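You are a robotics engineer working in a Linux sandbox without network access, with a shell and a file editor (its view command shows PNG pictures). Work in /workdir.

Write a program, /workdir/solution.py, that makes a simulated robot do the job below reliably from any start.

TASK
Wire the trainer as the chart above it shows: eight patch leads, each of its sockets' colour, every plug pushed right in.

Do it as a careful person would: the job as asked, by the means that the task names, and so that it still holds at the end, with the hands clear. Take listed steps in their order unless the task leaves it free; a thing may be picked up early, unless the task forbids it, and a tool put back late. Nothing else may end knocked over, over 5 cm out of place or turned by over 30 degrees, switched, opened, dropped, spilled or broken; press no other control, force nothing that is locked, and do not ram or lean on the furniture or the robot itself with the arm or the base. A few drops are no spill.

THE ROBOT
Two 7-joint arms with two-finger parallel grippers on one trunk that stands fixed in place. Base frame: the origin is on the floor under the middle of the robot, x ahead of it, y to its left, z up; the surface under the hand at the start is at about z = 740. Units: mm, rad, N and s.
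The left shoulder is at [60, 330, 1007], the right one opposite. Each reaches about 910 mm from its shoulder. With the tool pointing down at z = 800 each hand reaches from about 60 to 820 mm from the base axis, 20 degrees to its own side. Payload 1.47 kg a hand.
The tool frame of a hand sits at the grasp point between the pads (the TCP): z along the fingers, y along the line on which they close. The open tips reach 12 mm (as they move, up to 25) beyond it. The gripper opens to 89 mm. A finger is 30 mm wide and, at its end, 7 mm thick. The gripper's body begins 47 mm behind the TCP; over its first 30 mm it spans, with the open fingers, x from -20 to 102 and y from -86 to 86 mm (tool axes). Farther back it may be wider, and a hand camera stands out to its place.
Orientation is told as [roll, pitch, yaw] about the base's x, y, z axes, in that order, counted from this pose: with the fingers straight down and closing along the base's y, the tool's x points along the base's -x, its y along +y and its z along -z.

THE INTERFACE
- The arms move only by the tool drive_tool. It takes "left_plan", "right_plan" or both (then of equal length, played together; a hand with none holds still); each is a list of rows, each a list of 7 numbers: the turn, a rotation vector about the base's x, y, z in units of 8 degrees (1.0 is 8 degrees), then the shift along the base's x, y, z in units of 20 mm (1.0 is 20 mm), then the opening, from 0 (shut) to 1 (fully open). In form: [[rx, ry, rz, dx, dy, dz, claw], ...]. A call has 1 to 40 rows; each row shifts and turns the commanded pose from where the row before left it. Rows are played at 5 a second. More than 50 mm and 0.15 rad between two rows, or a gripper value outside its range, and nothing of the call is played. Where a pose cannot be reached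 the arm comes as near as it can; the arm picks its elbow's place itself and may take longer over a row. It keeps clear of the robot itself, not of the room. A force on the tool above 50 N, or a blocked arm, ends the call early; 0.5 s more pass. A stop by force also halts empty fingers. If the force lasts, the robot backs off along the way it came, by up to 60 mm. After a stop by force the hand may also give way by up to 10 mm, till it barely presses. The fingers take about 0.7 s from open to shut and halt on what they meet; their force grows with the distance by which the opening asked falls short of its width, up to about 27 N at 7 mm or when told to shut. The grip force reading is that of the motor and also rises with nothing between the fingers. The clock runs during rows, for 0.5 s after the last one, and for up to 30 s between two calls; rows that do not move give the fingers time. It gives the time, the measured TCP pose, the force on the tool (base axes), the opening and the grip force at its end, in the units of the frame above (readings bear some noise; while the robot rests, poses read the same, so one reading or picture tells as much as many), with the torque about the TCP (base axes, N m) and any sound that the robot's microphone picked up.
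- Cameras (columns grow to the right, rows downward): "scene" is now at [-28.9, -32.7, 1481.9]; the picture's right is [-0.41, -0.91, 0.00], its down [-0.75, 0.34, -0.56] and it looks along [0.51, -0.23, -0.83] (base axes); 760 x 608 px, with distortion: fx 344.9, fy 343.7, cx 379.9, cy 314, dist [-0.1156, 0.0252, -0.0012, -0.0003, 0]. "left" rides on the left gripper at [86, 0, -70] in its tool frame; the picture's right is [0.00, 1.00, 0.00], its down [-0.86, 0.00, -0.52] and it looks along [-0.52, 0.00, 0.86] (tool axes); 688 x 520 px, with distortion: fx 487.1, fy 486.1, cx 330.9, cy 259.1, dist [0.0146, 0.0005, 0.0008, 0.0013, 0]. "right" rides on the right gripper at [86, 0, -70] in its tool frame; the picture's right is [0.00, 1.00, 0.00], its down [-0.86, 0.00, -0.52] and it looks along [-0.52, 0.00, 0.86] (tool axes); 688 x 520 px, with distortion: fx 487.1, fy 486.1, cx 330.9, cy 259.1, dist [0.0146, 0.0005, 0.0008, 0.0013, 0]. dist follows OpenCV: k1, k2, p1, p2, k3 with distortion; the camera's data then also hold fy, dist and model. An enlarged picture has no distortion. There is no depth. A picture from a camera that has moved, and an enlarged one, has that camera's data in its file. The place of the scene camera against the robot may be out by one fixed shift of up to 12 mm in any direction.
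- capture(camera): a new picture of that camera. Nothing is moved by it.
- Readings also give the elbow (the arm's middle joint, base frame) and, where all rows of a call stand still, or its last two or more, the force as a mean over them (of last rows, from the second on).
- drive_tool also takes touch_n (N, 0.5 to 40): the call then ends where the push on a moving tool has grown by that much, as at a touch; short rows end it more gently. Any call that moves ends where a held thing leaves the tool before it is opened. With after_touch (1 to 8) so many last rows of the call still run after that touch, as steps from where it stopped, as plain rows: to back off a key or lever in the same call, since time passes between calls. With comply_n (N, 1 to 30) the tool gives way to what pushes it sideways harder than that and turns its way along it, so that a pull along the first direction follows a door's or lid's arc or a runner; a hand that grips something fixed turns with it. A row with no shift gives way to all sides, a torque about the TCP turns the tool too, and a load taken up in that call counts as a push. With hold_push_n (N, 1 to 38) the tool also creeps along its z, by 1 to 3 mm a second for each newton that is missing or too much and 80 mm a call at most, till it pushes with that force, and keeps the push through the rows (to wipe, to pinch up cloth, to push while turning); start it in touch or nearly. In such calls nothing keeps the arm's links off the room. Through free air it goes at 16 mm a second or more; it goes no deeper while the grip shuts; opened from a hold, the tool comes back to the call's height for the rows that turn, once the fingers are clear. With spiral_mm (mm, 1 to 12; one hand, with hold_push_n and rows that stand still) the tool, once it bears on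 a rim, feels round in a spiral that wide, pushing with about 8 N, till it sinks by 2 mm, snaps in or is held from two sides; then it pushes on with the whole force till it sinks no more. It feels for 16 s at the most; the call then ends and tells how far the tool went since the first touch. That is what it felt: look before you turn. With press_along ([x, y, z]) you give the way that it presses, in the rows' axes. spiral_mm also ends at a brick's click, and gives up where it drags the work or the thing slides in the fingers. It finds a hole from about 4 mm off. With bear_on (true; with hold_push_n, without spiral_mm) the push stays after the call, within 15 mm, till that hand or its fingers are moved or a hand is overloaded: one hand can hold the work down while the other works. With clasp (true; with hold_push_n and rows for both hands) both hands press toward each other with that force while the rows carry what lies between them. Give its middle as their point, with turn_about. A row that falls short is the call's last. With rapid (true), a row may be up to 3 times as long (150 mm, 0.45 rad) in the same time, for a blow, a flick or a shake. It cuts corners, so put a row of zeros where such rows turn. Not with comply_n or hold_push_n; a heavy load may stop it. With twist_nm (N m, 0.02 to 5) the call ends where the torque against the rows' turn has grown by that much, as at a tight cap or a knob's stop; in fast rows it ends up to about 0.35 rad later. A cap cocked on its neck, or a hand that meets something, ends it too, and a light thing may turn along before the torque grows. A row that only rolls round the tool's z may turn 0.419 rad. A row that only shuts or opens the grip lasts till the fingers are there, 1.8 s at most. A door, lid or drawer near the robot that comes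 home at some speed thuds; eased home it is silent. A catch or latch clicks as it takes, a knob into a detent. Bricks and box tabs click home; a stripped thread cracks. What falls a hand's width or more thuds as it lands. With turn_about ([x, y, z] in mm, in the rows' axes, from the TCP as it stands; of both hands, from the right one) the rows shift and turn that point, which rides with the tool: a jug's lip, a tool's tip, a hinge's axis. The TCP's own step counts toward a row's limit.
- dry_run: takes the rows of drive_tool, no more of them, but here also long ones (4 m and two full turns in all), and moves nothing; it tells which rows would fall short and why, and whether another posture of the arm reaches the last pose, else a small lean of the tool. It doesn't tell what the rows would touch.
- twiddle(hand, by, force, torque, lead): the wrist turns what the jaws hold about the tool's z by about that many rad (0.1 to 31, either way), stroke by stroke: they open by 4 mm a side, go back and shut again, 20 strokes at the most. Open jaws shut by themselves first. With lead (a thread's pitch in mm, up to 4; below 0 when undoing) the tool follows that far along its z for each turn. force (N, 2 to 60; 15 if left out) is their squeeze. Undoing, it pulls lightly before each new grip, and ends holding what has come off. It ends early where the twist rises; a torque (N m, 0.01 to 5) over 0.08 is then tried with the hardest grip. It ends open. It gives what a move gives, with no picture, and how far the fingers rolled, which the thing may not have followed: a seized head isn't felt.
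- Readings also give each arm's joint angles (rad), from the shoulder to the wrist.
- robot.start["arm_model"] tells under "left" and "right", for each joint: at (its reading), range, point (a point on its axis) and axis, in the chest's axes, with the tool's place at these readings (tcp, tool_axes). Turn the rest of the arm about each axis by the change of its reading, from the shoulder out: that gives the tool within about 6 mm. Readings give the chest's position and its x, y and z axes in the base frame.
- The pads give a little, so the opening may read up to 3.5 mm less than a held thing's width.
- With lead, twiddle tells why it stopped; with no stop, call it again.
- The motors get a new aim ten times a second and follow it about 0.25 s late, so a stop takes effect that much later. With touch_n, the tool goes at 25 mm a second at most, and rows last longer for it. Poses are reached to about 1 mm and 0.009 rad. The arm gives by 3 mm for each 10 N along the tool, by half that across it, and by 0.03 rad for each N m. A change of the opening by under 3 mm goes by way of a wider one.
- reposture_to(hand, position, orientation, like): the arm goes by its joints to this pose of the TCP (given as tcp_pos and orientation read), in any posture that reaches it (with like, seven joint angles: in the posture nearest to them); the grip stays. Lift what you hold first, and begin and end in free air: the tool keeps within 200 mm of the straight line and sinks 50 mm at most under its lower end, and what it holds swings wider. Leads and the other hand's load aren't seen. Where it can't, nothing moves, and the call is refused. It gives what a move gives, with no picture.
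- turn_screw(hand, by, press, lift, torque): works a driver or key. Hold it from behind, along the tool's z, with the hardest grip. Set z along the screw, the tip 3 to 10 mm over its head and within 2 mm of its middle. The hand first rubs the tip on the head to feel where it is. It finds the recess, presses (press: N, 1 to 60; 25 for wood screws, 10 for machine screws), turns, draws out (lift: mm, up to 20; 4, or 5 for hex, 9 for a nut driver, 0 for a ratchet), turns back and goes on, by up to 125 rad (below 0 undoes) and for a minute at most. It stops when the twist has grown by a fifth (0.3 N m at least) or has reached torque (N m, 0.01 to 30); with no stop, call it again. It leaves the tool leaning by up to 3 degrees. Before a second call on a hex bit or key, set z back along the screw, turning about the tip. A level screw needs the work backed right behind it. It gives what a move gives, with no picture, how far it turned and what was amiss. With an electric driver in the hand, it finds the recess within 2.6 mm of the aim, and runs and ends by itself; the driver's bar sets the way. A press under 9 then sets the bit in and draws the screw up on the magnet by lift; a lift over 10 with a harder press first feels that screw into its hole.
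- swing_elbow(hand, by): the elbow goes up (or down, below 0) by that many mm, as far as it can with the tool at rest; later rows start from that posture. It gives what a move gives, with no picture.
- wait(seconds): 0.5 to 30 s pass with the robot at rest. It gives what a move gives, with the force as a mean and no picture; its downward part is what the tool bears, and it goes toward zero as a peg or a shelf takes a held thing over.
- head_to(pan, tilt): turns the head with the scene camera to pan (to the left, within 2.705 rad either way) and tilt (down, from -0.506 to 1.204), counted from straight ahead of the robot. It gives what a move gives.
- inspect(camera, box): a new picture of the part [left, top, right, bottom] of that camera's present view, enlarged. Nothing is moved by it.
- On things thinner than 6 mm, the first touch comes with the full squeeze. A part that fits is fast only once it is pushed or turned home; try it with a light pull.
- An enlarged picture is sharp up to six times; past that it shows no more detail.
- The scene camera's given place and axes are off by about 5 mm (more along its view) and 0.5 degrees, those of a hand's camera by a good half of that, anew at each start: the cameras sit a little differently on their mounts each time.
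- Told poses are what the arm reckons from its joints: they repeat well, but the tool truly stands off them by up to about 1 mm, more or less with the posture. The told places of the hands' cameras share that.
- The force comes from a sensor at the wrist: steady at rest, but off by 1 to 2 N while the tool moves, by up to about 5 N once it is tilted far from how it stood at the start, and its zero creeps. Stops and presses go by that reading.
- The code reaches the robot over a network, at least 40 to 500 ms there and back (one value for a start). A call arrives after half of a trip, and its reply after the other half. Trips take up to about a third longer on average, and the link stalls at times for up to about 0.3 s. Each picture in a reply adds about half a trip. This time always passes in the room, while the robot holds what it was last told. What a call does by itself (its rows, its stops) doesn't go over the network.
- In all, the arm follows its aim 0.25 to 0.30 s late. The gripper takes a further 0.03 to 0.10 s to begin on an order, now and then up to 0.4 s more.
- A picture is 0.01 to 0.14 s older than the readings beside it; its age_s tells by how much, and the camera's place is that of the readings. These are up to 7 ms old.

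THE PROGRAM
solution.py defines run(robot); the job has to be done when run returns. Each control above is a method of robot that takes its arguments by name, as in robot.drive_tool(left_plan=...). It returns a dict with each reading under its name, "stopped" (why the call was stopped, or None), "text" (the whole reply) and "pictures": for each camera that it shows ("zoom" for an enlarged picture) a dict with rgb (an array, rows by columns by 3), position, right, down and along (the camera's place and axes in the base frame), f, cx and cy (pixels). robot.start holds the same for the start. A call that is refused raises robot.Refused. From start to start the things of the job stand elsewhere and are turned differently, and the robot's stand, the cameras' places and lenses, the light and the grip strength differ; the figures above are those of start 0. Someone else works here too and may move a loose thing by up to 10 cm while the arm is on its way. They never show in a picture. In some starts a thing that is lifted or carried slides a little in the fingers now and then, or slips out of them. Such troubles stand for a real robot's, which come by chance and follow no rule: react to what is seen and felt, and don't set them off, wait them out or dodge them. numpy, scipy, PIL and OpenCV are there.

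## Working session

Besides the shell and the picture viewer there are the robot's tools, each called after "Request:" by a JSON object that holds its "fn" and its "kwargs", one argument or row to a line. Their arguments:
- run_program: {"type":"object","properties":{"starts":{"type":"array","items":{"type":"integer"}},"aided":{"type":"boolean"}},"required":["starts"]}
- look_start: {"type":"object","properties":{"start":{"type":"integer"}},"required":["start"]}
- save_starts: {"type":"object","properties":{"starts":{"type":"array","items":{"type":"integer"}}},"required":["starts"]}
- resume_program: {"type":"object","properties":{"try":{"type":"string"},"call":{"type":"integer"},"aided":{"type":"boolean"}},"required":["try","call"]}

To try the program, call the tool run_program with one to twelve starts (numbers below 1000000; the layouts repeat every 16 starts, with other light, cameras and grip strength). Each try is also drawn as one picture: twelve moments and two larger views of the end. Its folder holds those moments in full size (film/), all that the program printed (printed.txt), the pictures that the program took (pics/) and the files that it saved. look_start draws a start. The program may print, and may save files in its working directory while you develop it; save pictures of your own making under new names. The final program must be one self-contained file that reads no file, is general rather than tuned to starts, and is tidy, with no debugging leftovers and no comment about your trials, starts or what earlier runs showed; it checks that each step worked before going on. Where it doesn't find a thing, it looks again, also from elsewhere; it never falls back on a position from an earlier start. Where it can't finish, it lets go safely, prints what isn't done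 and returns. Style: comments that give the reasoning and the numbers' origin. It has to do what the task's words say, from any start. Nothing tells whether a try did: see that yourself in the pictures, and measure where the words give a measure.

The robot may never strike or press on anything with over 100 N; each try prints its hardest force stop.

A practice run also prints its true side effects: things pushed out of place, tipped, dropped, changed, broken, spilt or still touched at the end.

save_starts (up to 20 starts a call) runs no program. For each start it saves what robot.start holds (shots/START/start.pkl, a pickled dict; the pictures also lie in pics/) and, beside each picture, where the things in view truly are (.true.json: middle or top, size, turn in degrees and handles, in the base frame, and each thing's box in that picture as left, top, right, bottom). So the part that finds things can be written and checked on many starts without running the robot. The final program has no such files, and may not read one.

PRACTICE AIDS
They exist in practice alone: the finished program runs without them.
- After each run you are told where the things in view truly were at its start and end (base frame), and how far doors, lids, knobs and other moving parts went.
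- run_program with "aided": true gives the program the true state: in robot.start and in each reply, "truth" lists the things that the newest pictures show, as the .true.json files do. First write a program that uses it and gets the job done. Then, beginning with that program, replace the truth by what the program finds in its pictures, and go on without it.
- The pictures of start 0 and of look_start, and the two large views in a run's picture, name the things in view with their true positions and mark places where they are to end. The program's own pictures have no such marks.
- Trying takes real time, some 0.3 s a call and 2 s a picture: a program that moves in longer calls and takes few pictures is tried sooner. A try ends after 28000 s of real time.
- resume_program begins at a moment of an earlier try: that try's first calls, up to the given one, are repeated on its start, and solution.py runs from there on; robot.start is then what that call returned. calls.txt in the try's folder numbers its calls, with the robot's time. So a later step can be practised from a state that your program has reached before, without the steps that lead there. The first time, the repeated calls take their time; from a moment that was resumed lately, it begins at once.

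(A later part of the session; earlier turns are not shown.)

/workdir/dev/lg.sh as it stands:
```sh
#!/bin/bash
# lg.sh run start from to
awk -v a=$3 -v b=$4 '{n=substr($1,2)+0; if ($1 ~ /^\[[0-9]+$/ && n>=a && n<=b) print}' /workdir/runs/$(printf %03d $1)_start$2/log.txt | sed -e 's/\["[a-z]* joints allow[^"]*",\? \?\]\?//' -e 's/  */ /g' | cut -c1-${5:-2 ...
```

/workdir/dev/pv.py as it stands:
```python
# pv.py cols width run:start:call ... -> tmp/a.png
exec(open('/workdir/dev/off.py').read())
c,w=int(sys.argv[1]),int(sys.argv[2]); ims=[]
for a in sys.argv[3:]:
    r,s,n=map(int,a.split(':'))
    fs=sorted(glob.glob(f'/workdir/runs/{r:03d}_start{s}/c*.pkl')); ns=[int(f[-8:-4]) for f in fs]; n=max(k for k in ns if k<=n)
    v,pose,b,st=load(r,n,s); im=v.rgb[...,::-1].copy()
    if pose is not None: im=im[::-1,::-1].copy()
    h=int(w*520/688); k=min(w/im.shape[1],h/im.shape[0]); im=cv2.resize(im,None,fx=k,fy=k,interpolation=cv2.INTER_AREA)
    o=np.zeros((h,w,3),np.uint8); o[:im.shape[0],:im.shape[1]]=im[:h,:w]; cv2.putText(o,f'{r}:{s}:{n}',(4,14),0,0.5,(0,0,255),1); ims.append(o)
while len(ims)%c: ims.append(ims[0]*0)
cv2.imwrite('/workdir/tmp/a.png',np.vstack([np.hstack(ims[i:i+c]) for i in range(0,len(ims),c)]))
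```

View /workdir/tmp/a.png

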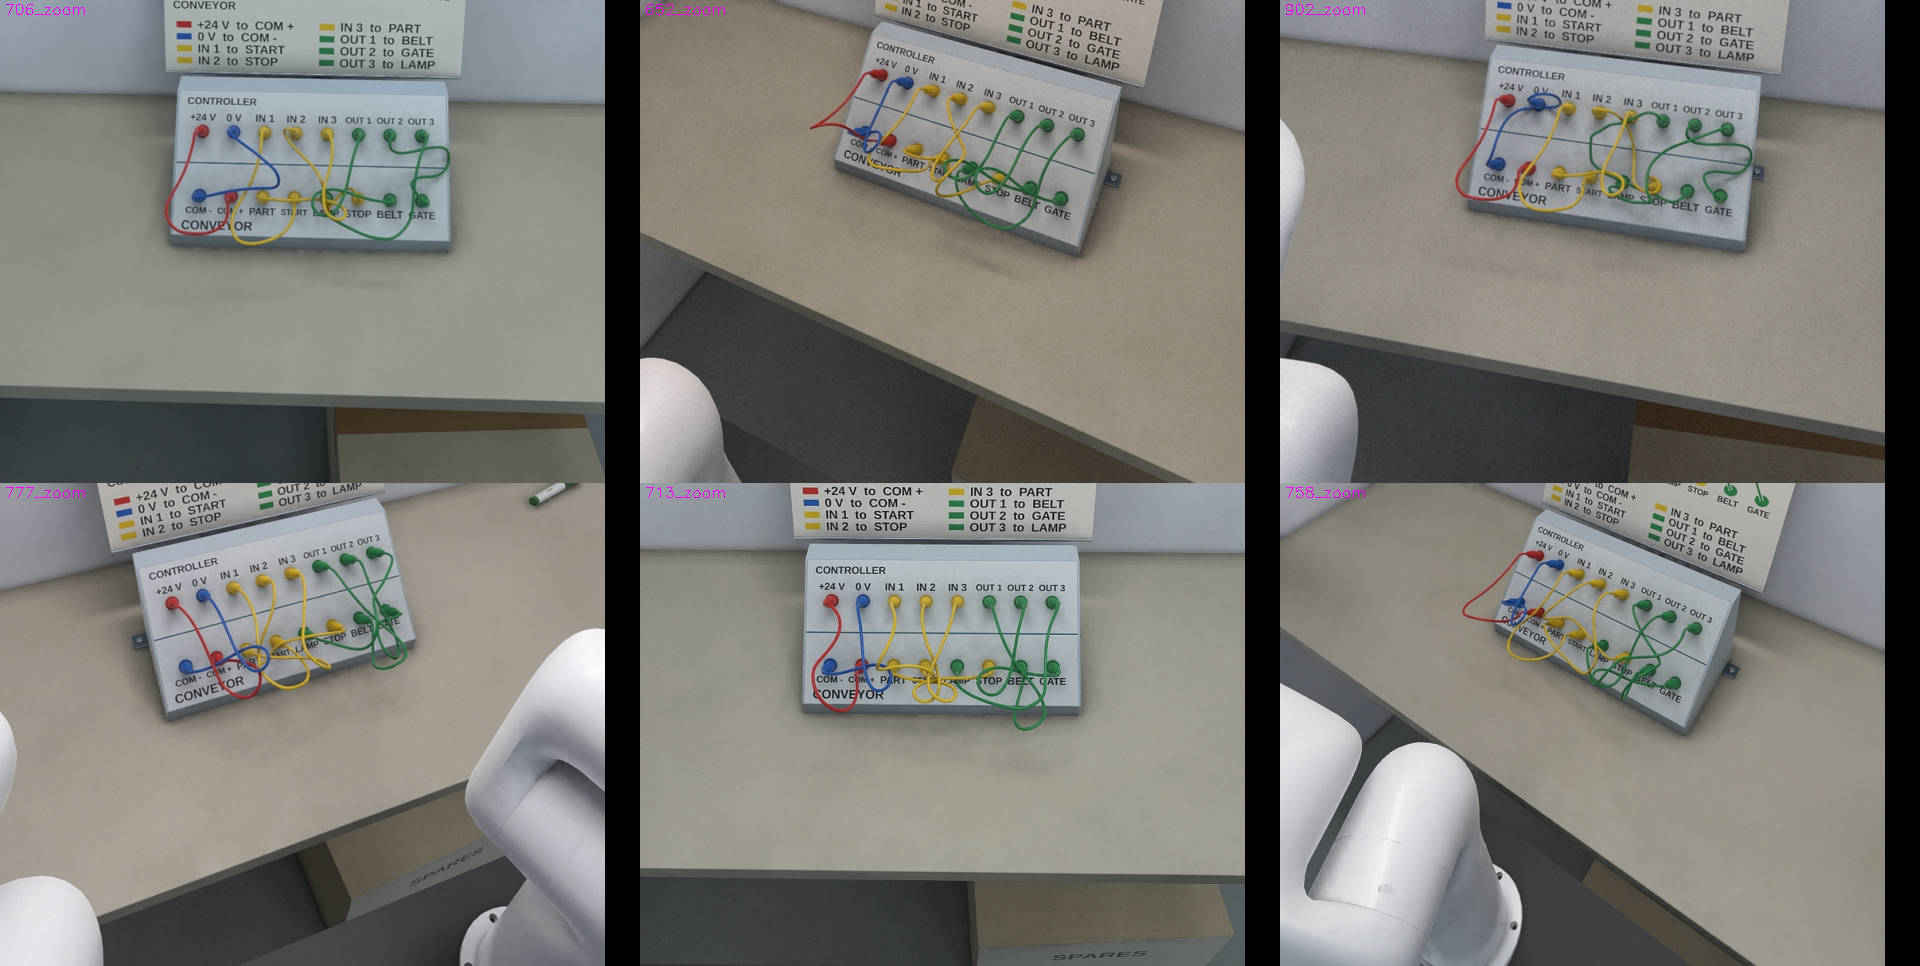

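View /workdir/tmp/b.png

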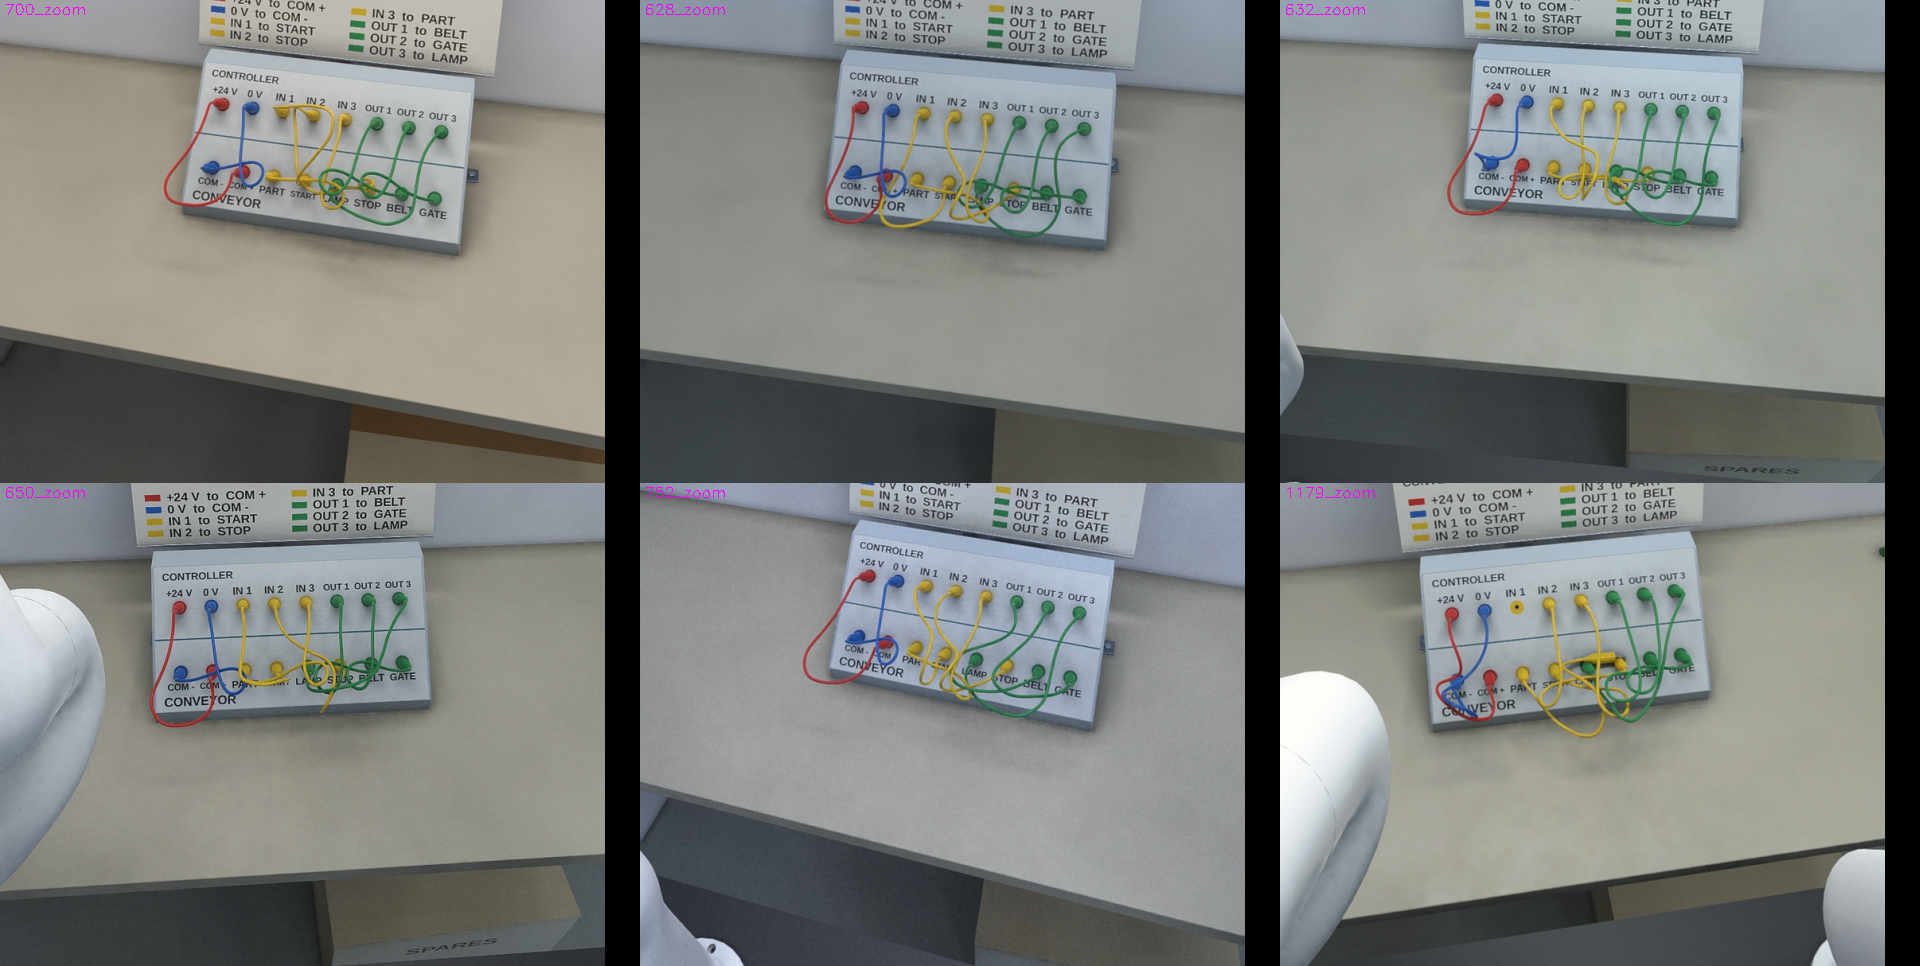

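```bash
cd /workdir && dev/lg.sh 21 62 418 470 200; echo; dev/lg.sh 21 69 504 522 330
```

```text
[418 823s 1475r] drive_tool left 1.5s 1.8r [395. 35.8 863.1] F [0.7 0.7 0.1] w 17.3 q [-0.96 0.89 1.24 2.38 -2.46 -0.13 0.16] 
[420 825s 1478r] drive_tool left 1.8s 1.7r [378.4 68.8 941.2] F [0.1 0.3 0.1] w 25.9 q [-1.28 0.6 1.52 2.42 -2.4 -0.4 0.29] 
[421 827s 1480r] shot
[421 827s 1480r] === lead 4 10 10
[422 827s 1482r] reposture_to left 2.7s 2.1r [ 565.4 20. 1031.9] F [0.6 0.1 0.2] w 25.9 q [-0.95 0.92 1.74 2.13 -1.57 0.73 -0.67] 
[423 829s 1484r] reposture_to left 2.2s 2.3r [ 365.6 75.5 1006.5] F [-0.2 0.1 -0.2] w 25.9 q [-0.62 1.27 1.98 1.86 -0.78 1.91 -1.66] 
[424 832s 1486r] drive_tool left 1.5s 1.3r [ 365.6 75.4 1006.4] F [-0.5 0. 0.1] w 88.8 q [-0.62 1.27 1.98 1.85 -0.77 1.91 -1.66] 
[426 833s 1488r] drive_tool left 1.9s 1.4r [ 365.6 75.4 1006.4] F [-0.6 0.1 0.3] w 25.7 q [-0.62 1.27 1.98 1.85 -0.77 1.91 -1.66] 
[426 835s 1489r] survey [-80. 164.] r(-123,146) 0.88 c0/0 r(-95,170) 0.93 c0/0 y(-191,241) 0.94 c57/0 y(-161,129) 0.74 c41/0 b(108,275) 0.76 c0/0 b(71,268) 0.59 c0/0
[426 835s 1490r] free plug doubts [11, 10] [[300.0, 128.0], [51.0, 230.0]]
[426 835s 1490r] free plug 11 [-161.92 129.97 6.5 ] [0.04 1. 0. ] expected [-161.68 128.57 6.5 ] [0.04 1. 0. ]
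[426 835s 1490r] free plug 10 [-191.42 241.33 6.5 ] [-0.2 0.98 0. ] expected [-165. 265. 6.5] [-0. 1. 0.]
[426 835s 1490r] way in 4 left (np.float64(0.4), 33)
[426 835s 1490r] way in 4 right (np.float64(0.4), -33)
[426 835s 1492r] berth yellow [-191.42 241.33 6.5 ] [-0.2 0.98 0. ] to [-216. -118.37 6.5 ] [-0.5 -0.87 0. ] (90, 0, 19.0, 18.5) 6.4286993632843
[426 835s 1492r] take left yellow [-191.42 241.33 6.5 ] [-0.2 0.98 0. ] Grip(slant=90, twist=0, behind=19.0, opening=18.5) (54.58724389516283, 0.0) 6.4286993632843
[427 835s 1496r] drive_tool left 5.1s 7.5r [ 365.6 75.4 1006.4] F [-0.3 -0.1 0.2] w 18.7 q [-0.62 1.27 1.98 1.85 -0.77 1.91 -1.66] 
[428 840s 1499r] reposture_to left 2.8s 3.2r [268.5 134.7 861.7] F [-0.3 0. 0.8] w 18.7 q [-1.48 0.77 2.2 2.78 -0.72 1.02 -0.05] 
[429 843s 1501r] close look [([1.7, -1.5], np.float64(0.82))]
[430 843s 1502r] drive_tool left 1.5s 1.5r [270.1 132.5 841.2] F [-0.4 0.5 0.2] w 18.7 q [-1.45 0.7 2.13 2.79 -0.76 0.93 -0.04] 
[431 844s 1505r] drive_tool left 3.5s 3.3r [269.8 132.8 774.1] F [-0.2 0.3 0.2] w 18.7 q [-1.25 0.42 1.83 2.84 -0.82 0.57 -0.04] 
[432 848s 1509r] drive_tool left 1.6s 3.9r [270.2 131.7 768.5] F [-0.2 0.3 2.2] w 18.7 q [-1.21 0.39 1.78 2.84 -0.81 0.54 -0.04] stopped in row 4 (left hand): TOUCH 
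[432 849s 1509r] touch [ 0.17 -0.46 2.59]
[433 849s 1511r] at hand -0.4 -2.0 -0 score 0.94
[434 849s 1514r] drive_tool left 1.5s 3.0r [270.1 131.8 768.7] F [0. 0.2 1.2] w 12.7 q [-1.21 0.39 1.79 2.84 -0.81 0.54 -0.04] 
[434 851s 1514r] closed 19.0 12.7
[435 851s 1517r] drive_tool left 1.1s 2.9r [269.7 132.9 790.5] F [-0.3 0.3 0.1] w 12.7 q [-1.33 0.51 1.93 2.83 -0.82 0.68 -0.03] 
[436 852s 1568r] drive_tool left 16.0s 50.8r [ 254.8 -181.1 785.3] F [-0.3 0.2 0.6] w 12.7 q [-1.34 -0.57 2.39 2.08 1.37 0.8 1.12] 
[437 868s 1577r] drive_tool left 2.1s 9.4r [ 255.5 -180.8 771.2] F [-0.7 0. 1.4] w 12.7 q [-1.35 -0.61 2.4 2.08 1.42 0.8 1.09] stopped in row 7 (left hand): TOUCH 
[437 870s 1577r] change grip [-0.53 -0.65 1.14]
[438 870s 1583r] drive_tool left 1.6s 5.3r [ 255.2 -180.5 771.1] F [-0.5 0.4 0.2] w 13.2 q [-1.36 -0.61 2.4 2.07 1.41 0.81 1.09] 
[439 872s 1587r] drive_tool left 1.3s 4.5r [ 255.2 -180.4 769.3] F [-0.7 0.4 0.7] w 13.2 q [-1.36 -0.62 2.4 2.07 1.42 0.81 1.09] stopped in row 3 (left hand): TOUCH 
[439 873s 1587r] touch [-0.83 -0.25 -0.76]
[440 873s 1589r] at hand 2.1 -0.9 -11 score 0.63
[441 873s 1594r] drive_tool left 1.6s 4.5r [ 255.2 -180.2 769.8] F [-0.6 0.4 1.7] w 12.5 q [-1.36 -0.62 2.4 2.07 1.42 0.81 1.09] 
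[441 875s 1594r] closed 19.0 12.5
[442 875s 1599r] drive_tool left 1.1s 5.3r [ 255.1 -180.2 794.6] F [-0.5 0.1 0.2] w 1.9 q [-1.32 -0.56 2.35 2.09 1.35 0.82 1.15] 
[444 876s 1622r] drive_tool left 6.2s 20.4r [ 242.7 -162.6 919.5] F [-0.6 0.1 0.5] w 1.9 q [-1.05 -0.18 2.1 2.17 0.9 0.81 1.5 ] 
[444 882s 1622r] swivel 6.6 0.8 [-1.05 -0.18 2.1 2.17 0.9 0.81 1.5 ] [-1.48 -0.3 2.02 1.9 0.88 1.14 -2.61]
[445 882s 1639r] reposture_to left 5.7s 17.3r [434. -73.8 981.4] F [-0.3 0.1 0.2] w 1.9 q [-1.46 -0.31 1.99 1.9 0.89 1.15 -2.62] 
[446 888s 1643r] drive_tool left 1.5s 4.5r [473.9 -73.7 950.9] F [-0.7 0.3 0.1] w 1.9 q [-1.66 -0.48 2.08 1.79 1.02 1.23 -2.72] 
[446 889s 1643r] SETBACK the yellow plug slipped out of the fingers
[447 889s 1648r] drive_tool left 1.2s 4.1r [473.7 -73.7 950.8] F [-0.7 0.1 0.4] w 16.8 q [-1.66 -0.48 2.08 1.79 1.02 1.23 -2.72] 'heard: thud']
[448 890s 1653r] drive_tool left 5.8s 5.9r [ 484.9 -40.4 1062.3] F [-0.6 0.1 0.6] w 16.8 q [-1.66 -0.37 1.97 1.62 0.88 1.44 -2.6 ] 
[449 896s 1656r] shot
[449 896s 1656r] === lead 4 10 10
[450 896s 1658r] reposture_to left 1.7s 1.7r [ 366.2 -116.2 1006.1] F [-1. 0. 0.] w 16.8 q [-1.66 -0.61 2.18 1.31 0.69 1.77 -2.57] 
[451 898s 1660r] drive_tool left 1.5s 1.6r [ 366.2 -116.6 1006.2] F [-0.7 0.3 -0.2] w 88.8 q [-1.66 -0.62 2.18 1.31 0.69 1.77 -2.57] 
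[453 899s 1663r] drive_tool left 1.9s 1.6r [ 366.2 -116.6 1006.2] F [-0.5 0.2 -0.1] w 25.7 q [-1.66 -0.61 2.18 1.31 0.69 1.77 -2.57] 
[453 901s 1664r] survey [-80. -28.] r(-96,170) 0.82 c0/0 r(-124,145) 0.79 c0/0 y(-162,123) 0.96 c0/0
[453 901s 1665r] free plug doubts [11, 10] [[28.0], [198.0]]
[453 901s 1665r] free plug 11 [-162.76 123.14 6.5 ] [-0.06 1. 0. ] expected [-161.92 129.97 6.5 ] [0.04 1. 0. ]
[454 901s 1668r] reposture_to left 3.1s 5.0r [ 324.8 -117.1 1072.3] F [-0.8 0.1 0.9] w 25.7 q [-1.53 -0.42 2.22 1.34 0.52 1.75 -2.4 ] 
[455 904s 1669r] drive_tool left 1.3s 1.5r [ 324.9 -117.2 1071.9] F [-0.5 0.2 0.4] w 88.8 q [-1.53 -0.42 2.22 1.33 0.52 1.75 -2.4 ] 
[457 906s 1673r] drive_tool left 1.7s 1.7r [ 325. -116.4 1071.8] F [-0.8 0.1 0.2] w 25.7 q [-1.53 -0.42 2.22 1.34 0.52 1.75 -2.4 ] 
[457 907s 1673r] survey [-80. -28.] r(-96,170) 0.89 c0/0 r(-123,145) 0.96 c0/0 y(-162,123) 0.96 c0/0
[457 907s 1674r] free plug doubts [11, 10] [[19.0], [197.0]]
[457 907s 1674r] free plug 11 [-162.37 123.13 6.5 ] [-0.05 1. 0. ] expected [-162.76 123.14 6.5 ] [-0.06 1. 0. ]
[458 907s 1677r] reposture_to left 2.6s 4.0r [ 348.8 64.4 1104.6] F [-0.4 0.3 0.1] w 25.7 q [-1.45 0.08 2.1 1.68 0.16 1.79 -2.46] 
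[459 910s 1678r] drive_tool left 1.6s 1.7r [ 348.8 64.3 1105. ] F [-0.4 0.1 0.2] w 88.8 q [-1.45 0.07 2.1 1.67 0.17 1.8 -2.46] 
[461 912s 1682r] drive_tool left 2.0s 2.0r [ 348.8 64.2 1105. ] F [-0.2 0.4 0.3] w 25.7 q [-1.45 0.07 2.1 1.67 0.17 1.8 -2.46] 
[461 914s 1682r] survey [-80. 153.] r(-95,171) 0.95 c0/0 r(-123,146) 0.95 c0/0 y(-162,124) 0.94 c0/0 b(108,279) 0.97 c0/0 b(71,277) 0.97 c0/0
[461 914s 1683r] free plug doubts [11, 10] [[21.0], [190.0]]
[461 914s 1683r] free plug 11 [-162.54 124.58 6.5 ] [-0.06 1. 0. ] expected [-162.37 123.13 6.5 ] [-0.05 1. 0. ]
[462 914s 1686r] reposture_to left 3.2s 4.1r [ 348.8 -116.4 1104.7] F [-0.5 0. 0.6] w 25.7 q [-1.89 -0.52 2.48 1.02 0.56 1.97 -2.38] 
[463 917s 1687r] drive_tool left 1.3s 1.5r [ 349. -116. 1104.7] F [-0.6 0.2 0.3] w 88.3 q [-1.89 -0.52 2.48 1.02 0.56 1.96 -2.38] 
[465 918s 1691r] drive_tool left 2.0s 2.0r [ 349. -116. 1104.8] F [-0.8 0.3 0.3] w 26.4 q [-1.89 -0.52 2.48 1.02 0.56 1.96 -2.38] 
[465 920s 1692r] survey [-80. -27.] r(-96,171) 0.93 c0/0 r(-124,146) 0.97 c0/0 y(-163,123) 0.96 c0/0 y(-70,73) 0.41 c79/0 y(-124,-30) 0.49 c195/36
[465 920s 1692r] free plug doubts [11, 10] [[23.0], [191.0]]
[465 920s 1692r] free plug 11 [-163.06 123.78 6.5 ] [-0.05 1. 0. ] expected [-162.54 124.58 6.5 ] [-0.06 1. 0. ]
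[465 920s 1692r] way in 4 left (np.float64(1.0), 15)
[465 920s 1693r] way in 4 right (np.float64(0.4), -33)
[466 920s 1696r] reposture_to left 3.5s 4.8r [ 324.7 -25.4 1071.5] F [-0.4 0.3 0.7] w 26.4 q [-1.58 -0.05 2.37 1.69 0.23 1.62 -2.36] 
[467 924s 1697r] drive_tool left 1.5s 1.6r [ 324.8 -25.6 1071.6] F [-0.6 0.2 0.5] w 88.8 q [-1.58 -0.05 2.37 1.69 0.24 1.62 -2.36] 
[469 925s 1700r] drive_tool left 1.8s 1.4r [ 324.8 -25.6 1071.6] F [-0.6 0.1 0.5] w 25.7 q [-1.58 -0.05 2.37 1.69 0.24 1.62 -2.36] 
[469 927s 1701r] survey [-80. 63.] r(-96,170) 0.95 c0/0 r(-124,145) 0.95 c0/0 y(-162,124) 0.96 c0/0
[469 927s 1701r] stretches [([-160.0, 75.0], 7.3), ([-158.0, 49.0], 7.0), ([-158.0, 28.0], 7.0), ([-160.0, 96.0], 8.7), ([-163.0, 116.0], 27.7)]
[469 927s 1701r] pull cord yellow [-160. 75. 1.5] to [-195. -34. 6.5] [ 0. -1. 0.] (90, 0, np.int64(0), 26.0) 0.0
[469 927s 1701r] take left yellow [-160. 75. 1.5] [-0. 1. 0.] Grip(slant=90, twist=0, behind=np.int64(0), opening=26.0) (0.0, 0.0) 0.0
[470 927s 1705r] reposture_to left 4.1s 5.2r [296.2 -13.7 861.8] F [-0.1 0. 0.1] w 25.7 q [-1.33 0.03 2.31 2.39 -0.03 0.77 -0.57] 

[504 956s 1739r] drive_tool left 1.3s 1.0r [ 414.4 126.3 1006.7] F [ 0.1 -0.3 0.5] w 88.8 q [-1.46 -0.98 1.34 1.73 0.76 1.99 2.58] 
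[506 957s 1742r] drive_tool left 1.5s 1.0r [ 414.4 126.3 1006.7] F [ 0.2 -0.4 0.5] w 25.5 q [-1.46 -0.98 1.34 1.73 0.76 1.99 2.58] 
[506 959s 1743r] survey [-80. 61.] r(-178,322) 0.69 c0/0 b(-184,10) 0.86 c0/0
[506 959s 1743r] free plug doubts [8] [[80.0]]
[506 959s 1743r] free plug 8 [-184.9 10.24 6.5 ] [-0.05 -1. 0. ] expected [-195. -25. 6.5] [-0. -1. 0.]
[506 959s 1743r] way in 1 left (np.float64(0.1), 33)
[506 959s 1743r] way in 1 right (np.float64(0.4), -33)
[506 959s 1744r] berth blue [-184.9 10.24 6.5 ] [-0.05 -1. 0. ] to [-195. -40. 6.5] [-0. -1. 0.] (90, 0, 19.0, 26.0) 3.8502440028231106
[506 959s 1744r] take left blue [-184.9 10.24 6.5 ] [-0.05 -1. 0. ] Grip(slant=90, twist=0, behind=19.0, opening=26.0) (0.0, 0.0) 3.8502440028231106
[507 959s 1746r] reposture_to left 2.8s 3.6r [ 378.6 90.4 1002.9] F [ 0. -0.1 0.4] w 25.5 q [-0.95 -0.6 1.16 2.07 0.73 1.6 2.16] 
[508 962s 1748r] reposture_to left 1.7s 1.6r [320.9 90.8 860. ] F [ 0.5 -0.8 0. ] w 25.5 q [-0.45 -0.55 1.18 2.57 0.65 0.92 1.76] 
[509 963s 1750r] close look [([0.8, -0.9], np.float64(0.81))]
[510 963s 1750r] drive_tool left 1.2s 1.1r [321.7 89.3 839.2] F [ 0.3 -0.6 -0.1] w 25.5 q [-0.51 -0.48 1.27 2.58 0.65 0.83 1.77] 
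[511 964s 1754r] drive_tool left 3.5s 3.5r [321.6 89.6 772.4] F [ 0. -0.5 -0.1] w 25.5 q [-0.93 -0.35 1.77 2.62 0.69 0.56 1.76] 
[512 968s 1755r] drive_tool left 1.6s 1.0r [321.7 89.6 765.2] F [ 0. -0.5 1.2] w 25.5 q [-1. -0.36 1.84 2.62 0.72 0.54 1.74] stopped in row 5 (left hand): TOUCH 
[512 970s 1755r] touch [ 0.32 -0.07 1.1 ]
[513 970s 1756r] at hand 0.4 -1.0 0 score 1.00
[514 970s 1758r] drive_tool left 1.6s 1.6r [321.8 89.7 765.3] F [0.3 0.1 0.8] w 12.0 q [-1. -0.36 1.84 2.62 0.72 0.54 1.74] 
[514 971s 1758r] closed 19.0 12.0
[515 971s 1760r] drive_tool left 1.0s 2.6r [321.4 89.9 789.2] F [ 0.1 -0.1 -0.1] w 12.0 q [-0.78 -0.35 1.6 2.62 0.64 0.61 1.79] 
[516 972s 1772r] drive_tool left 6.2s 11.1r [309.4 52.7 784.4] F [-0.3 -0.2 -0.1] w 12.0 q [-0.19 0.02 0.99 2.71 1.48 0.34 0.96] 
[517 978s 1776r] drive_tool left 2.0s 4.7r [309.6 53.4 769.4] F [-0.2 0.6 2.1] w 12.0 q [-0.18 0.12 0.98 2.68 1.53 0.26 0.87] stopped in row 7 (left hand): the force on the tool passed its limit at 50 N (the readings are from after the stop); the commanded pose is now the measured one 'stops so far: 1, the hardest at 50 N']
[517 980s 1776r] change grip [0.19 0.51 1.14]
[518 980s 1780r] drive_tool left 1.4s 3.5r [309.4 52.3 769.4] F [-0.8 0. 1.3] w 14.1 q [-0.18 0.13 0.98 2.68 1.54 0.26 0.87] 'stops so far: 1, the hardest at 50 N']
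[519 982s 1782r] drive_tool left 1.0s 2.7r [309.5 52.5 769.3] F [0. 0.2 0.8] w 14.1 q [-0.18 0.13 0.98 2.68 1.54 0.25 0.87] stopped in row 2 (left hand): TOUCH 'stops so far: 1, the hardest at 50 N']
[519 983s 1782r] touch [ 0.09 -0.39 1.04]
[520 983s 1785r] at hand -2.0 -0.1 -12 score 0.88
[521 983s 1788r] drive_tool left 1.3s 3.3r [309.4 52.3 769.4] F [-0.4 -0.4 0.1] w 12.0 q [-0.18 0.13 0.98 2.68 1.54 0.25 0.87] 'stops so far: 1, the hardest at 50 N']
[521 984s 1788r] closed 19.0 12.0
[522 984s 1791r] drive_tool left 1.1s 2.9r [309.2 52.7 793.3] F [-0.6 -0.1 -0.3] w 12.0 q [-0.2 -0.05 0.98 2.72 1.44 0.41 1.02] 'stops so far: 1, the hardest at 50 N']
```

```bash
cd /workdir && grep -h -o "^\[[0-9]* .*passed its limit at [0-9]* N" runs/01[678]_start*/log.txt runs/02*_start*/log.txt | cut -c1-220; grep -l "passed its limit" runs/01[678]_start*/log.txt runs/02*_start*/log.txt; python dev/pv.py 2 688 21:62:433 21:62:440 21:62:443 21:69:520
```

```text
[328 628s 1122r]     drive_tool right 1.5s 1.4r [ 308.1 -186.7  769.3] F [-1.2 -0.4  0.2] w 12.8 q [-2.02  0.19  2.34  2.93  1.15  0.39  0.81] stopped in row 1 (right hand): the force on the tool passed its limit at 50 N
[654 1247s 2228r]     drive_tool left 1.6s 3.5r [628.2  -5.5 940.4] F [-6.7  5.5  3. ] w 12.1 q [ 0.77  0.58 -0.5   1.5   0.91  1.09  1.48] stopped in row 5 (left hand): the force on the tool passed its limit at 70 N
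[654 1248s 2228r] SETBACK the left hand was stopped: stopped in row 5 (left hand): the force on the tool passed its limit at 70 N
[467 885s 1717r]     reposture_to right 1.7s 1.6r [609.2 -22.3 935.7] F [-3.2 -1.5  1.6] w 37.1 q [-0.27  0.51  1.04  1.92  1.69 -0.29 -0.41] stopped (right hand): the force on the tool passed its limit at 50 N
[467 886s 1717r] SETBACK the right arm was stopped: stopped (right hand): the force on the tool passed its limit at 50 N
[288 606s 1061r]     reposture_to right 2.2s 1.9r [ 567.3 -436.7  763.3] F [-2.4  0.5  5.9] w 15.2 q [-0.8   0.64  0.84  2.19  1.47 -0.43 -0.68] stopped (right hand): the force on the tool passed its limit at 50 N
[288 608s 1061r] SETBACK the right arm was stopped: stopped (right hand): the force on the tool passed its limit at 50 N
[415 877s 1502r]     drive_tool right 1.8s 3.3r [ 305.3 -230.1  765.5] F [-0.1 -0.2  0.5] w 12.1 q [ 1.56 -0.7  -1.44  2.88 -1.15  0.78  2.48] stopped in row 5 (right hand): the force on the tool passed its limit at 50 N
[337 689s 1143r]     drive_tool left 1.9s 4.7r [267.9 199.8 768.6] F [-0.4  0.6  0.1] w 12.0 q [ 1.09 -0.21 -0.44  2.92 -0.61  0.61  2.5 ] stopped in row 5 (left hand): the force on the tool passed its limit at 50 N
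[267 521s 894r]     reposture_to left 1.6s 2.3r [254.4 536.7 777.5] F [ 0.5 -0.2  0.1] w 26.0 q [-1.94  1.1   0.98  1.92 -0.29  1.71  1.69] stopped (left hand): the force on the tool passed its limit at 50 N
[267 522s 894r] SETBACK the left arm was stopped: stopped (left hand): the force on the tool passed its limit at 50 N
[381 732s 1248r]     drive_tool left 1.8s 3.5r [269.7 162.9 765.2] F [ 0.7 -0.5  1.3] w 12.7 q [ 1.43 -0.26 -0.9   2.94 -0.53  0.41  2.34] stopped in row 5 (left hand): the force on the tool passed its limit at 50 N
[526 921s 1733r]     drive_tool left 1.2s 2.5r [390.  -88.7 773.7] F [1.8 2.6 0.6] w 2.4 q [-0.14  0.71  0.91  2.22 -0.14  0.27  1.99] stopped in row 1 (left hand): the force on the tool passed its limit at 50 N
[292 674s 1104r]     reposture_to left 1.8s 4.4r [269.5 123.3 760.6] F [-0.4 -0.5  3.5] w 34.8 q [ 0.1   0.34  1.03  2.57 -1.01  1.12 -1.03] stopped (left hand): the force on the tool passed its limit at 50 N
[292 676s 1104r] SETBACK the left arm was stopped: stopped (left hand): the force on the tool passed its limit at 50 N
[367 708s 1285r]     reposture_to right 1.3s 3.8r [ 387.6 -186.2  955.8] F [-1.2  0.8 -0.1] w 33.3 q [-0.96  1.06  1.89  2.08 -0.8   1.84 -1.6 ] stopped (right hand): the force on the tool passed its limit at 59 N
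[367 710s 1285r] SETBACK the right arm was stopped: stopped (right hand): the force on the tool passed its limit at 59 N
[517 978s 1776r]     drive_tool left 2.0s 4.7r [309.6  53.4 769.4] F [-0.2  0.6  2.1] w 12.0 q [-0.18  0.12  0.98  2.68  1.53  0.26  0.87] stopped in row 7 (left hand): the force on the tool passed its limit at 50 N
runs/016_start16/log.txt
runs/016_start23/log.txt
runs/016_start28/log.txt
runs/017_start0/log.txt
runs/017_start2/log.txt
runs/018_start34/log.txt
runs/018_start36/log.txt
runs/018_start46/log.txt
runs/020_start49/log.txt
runs/021_start69/log.txt
```

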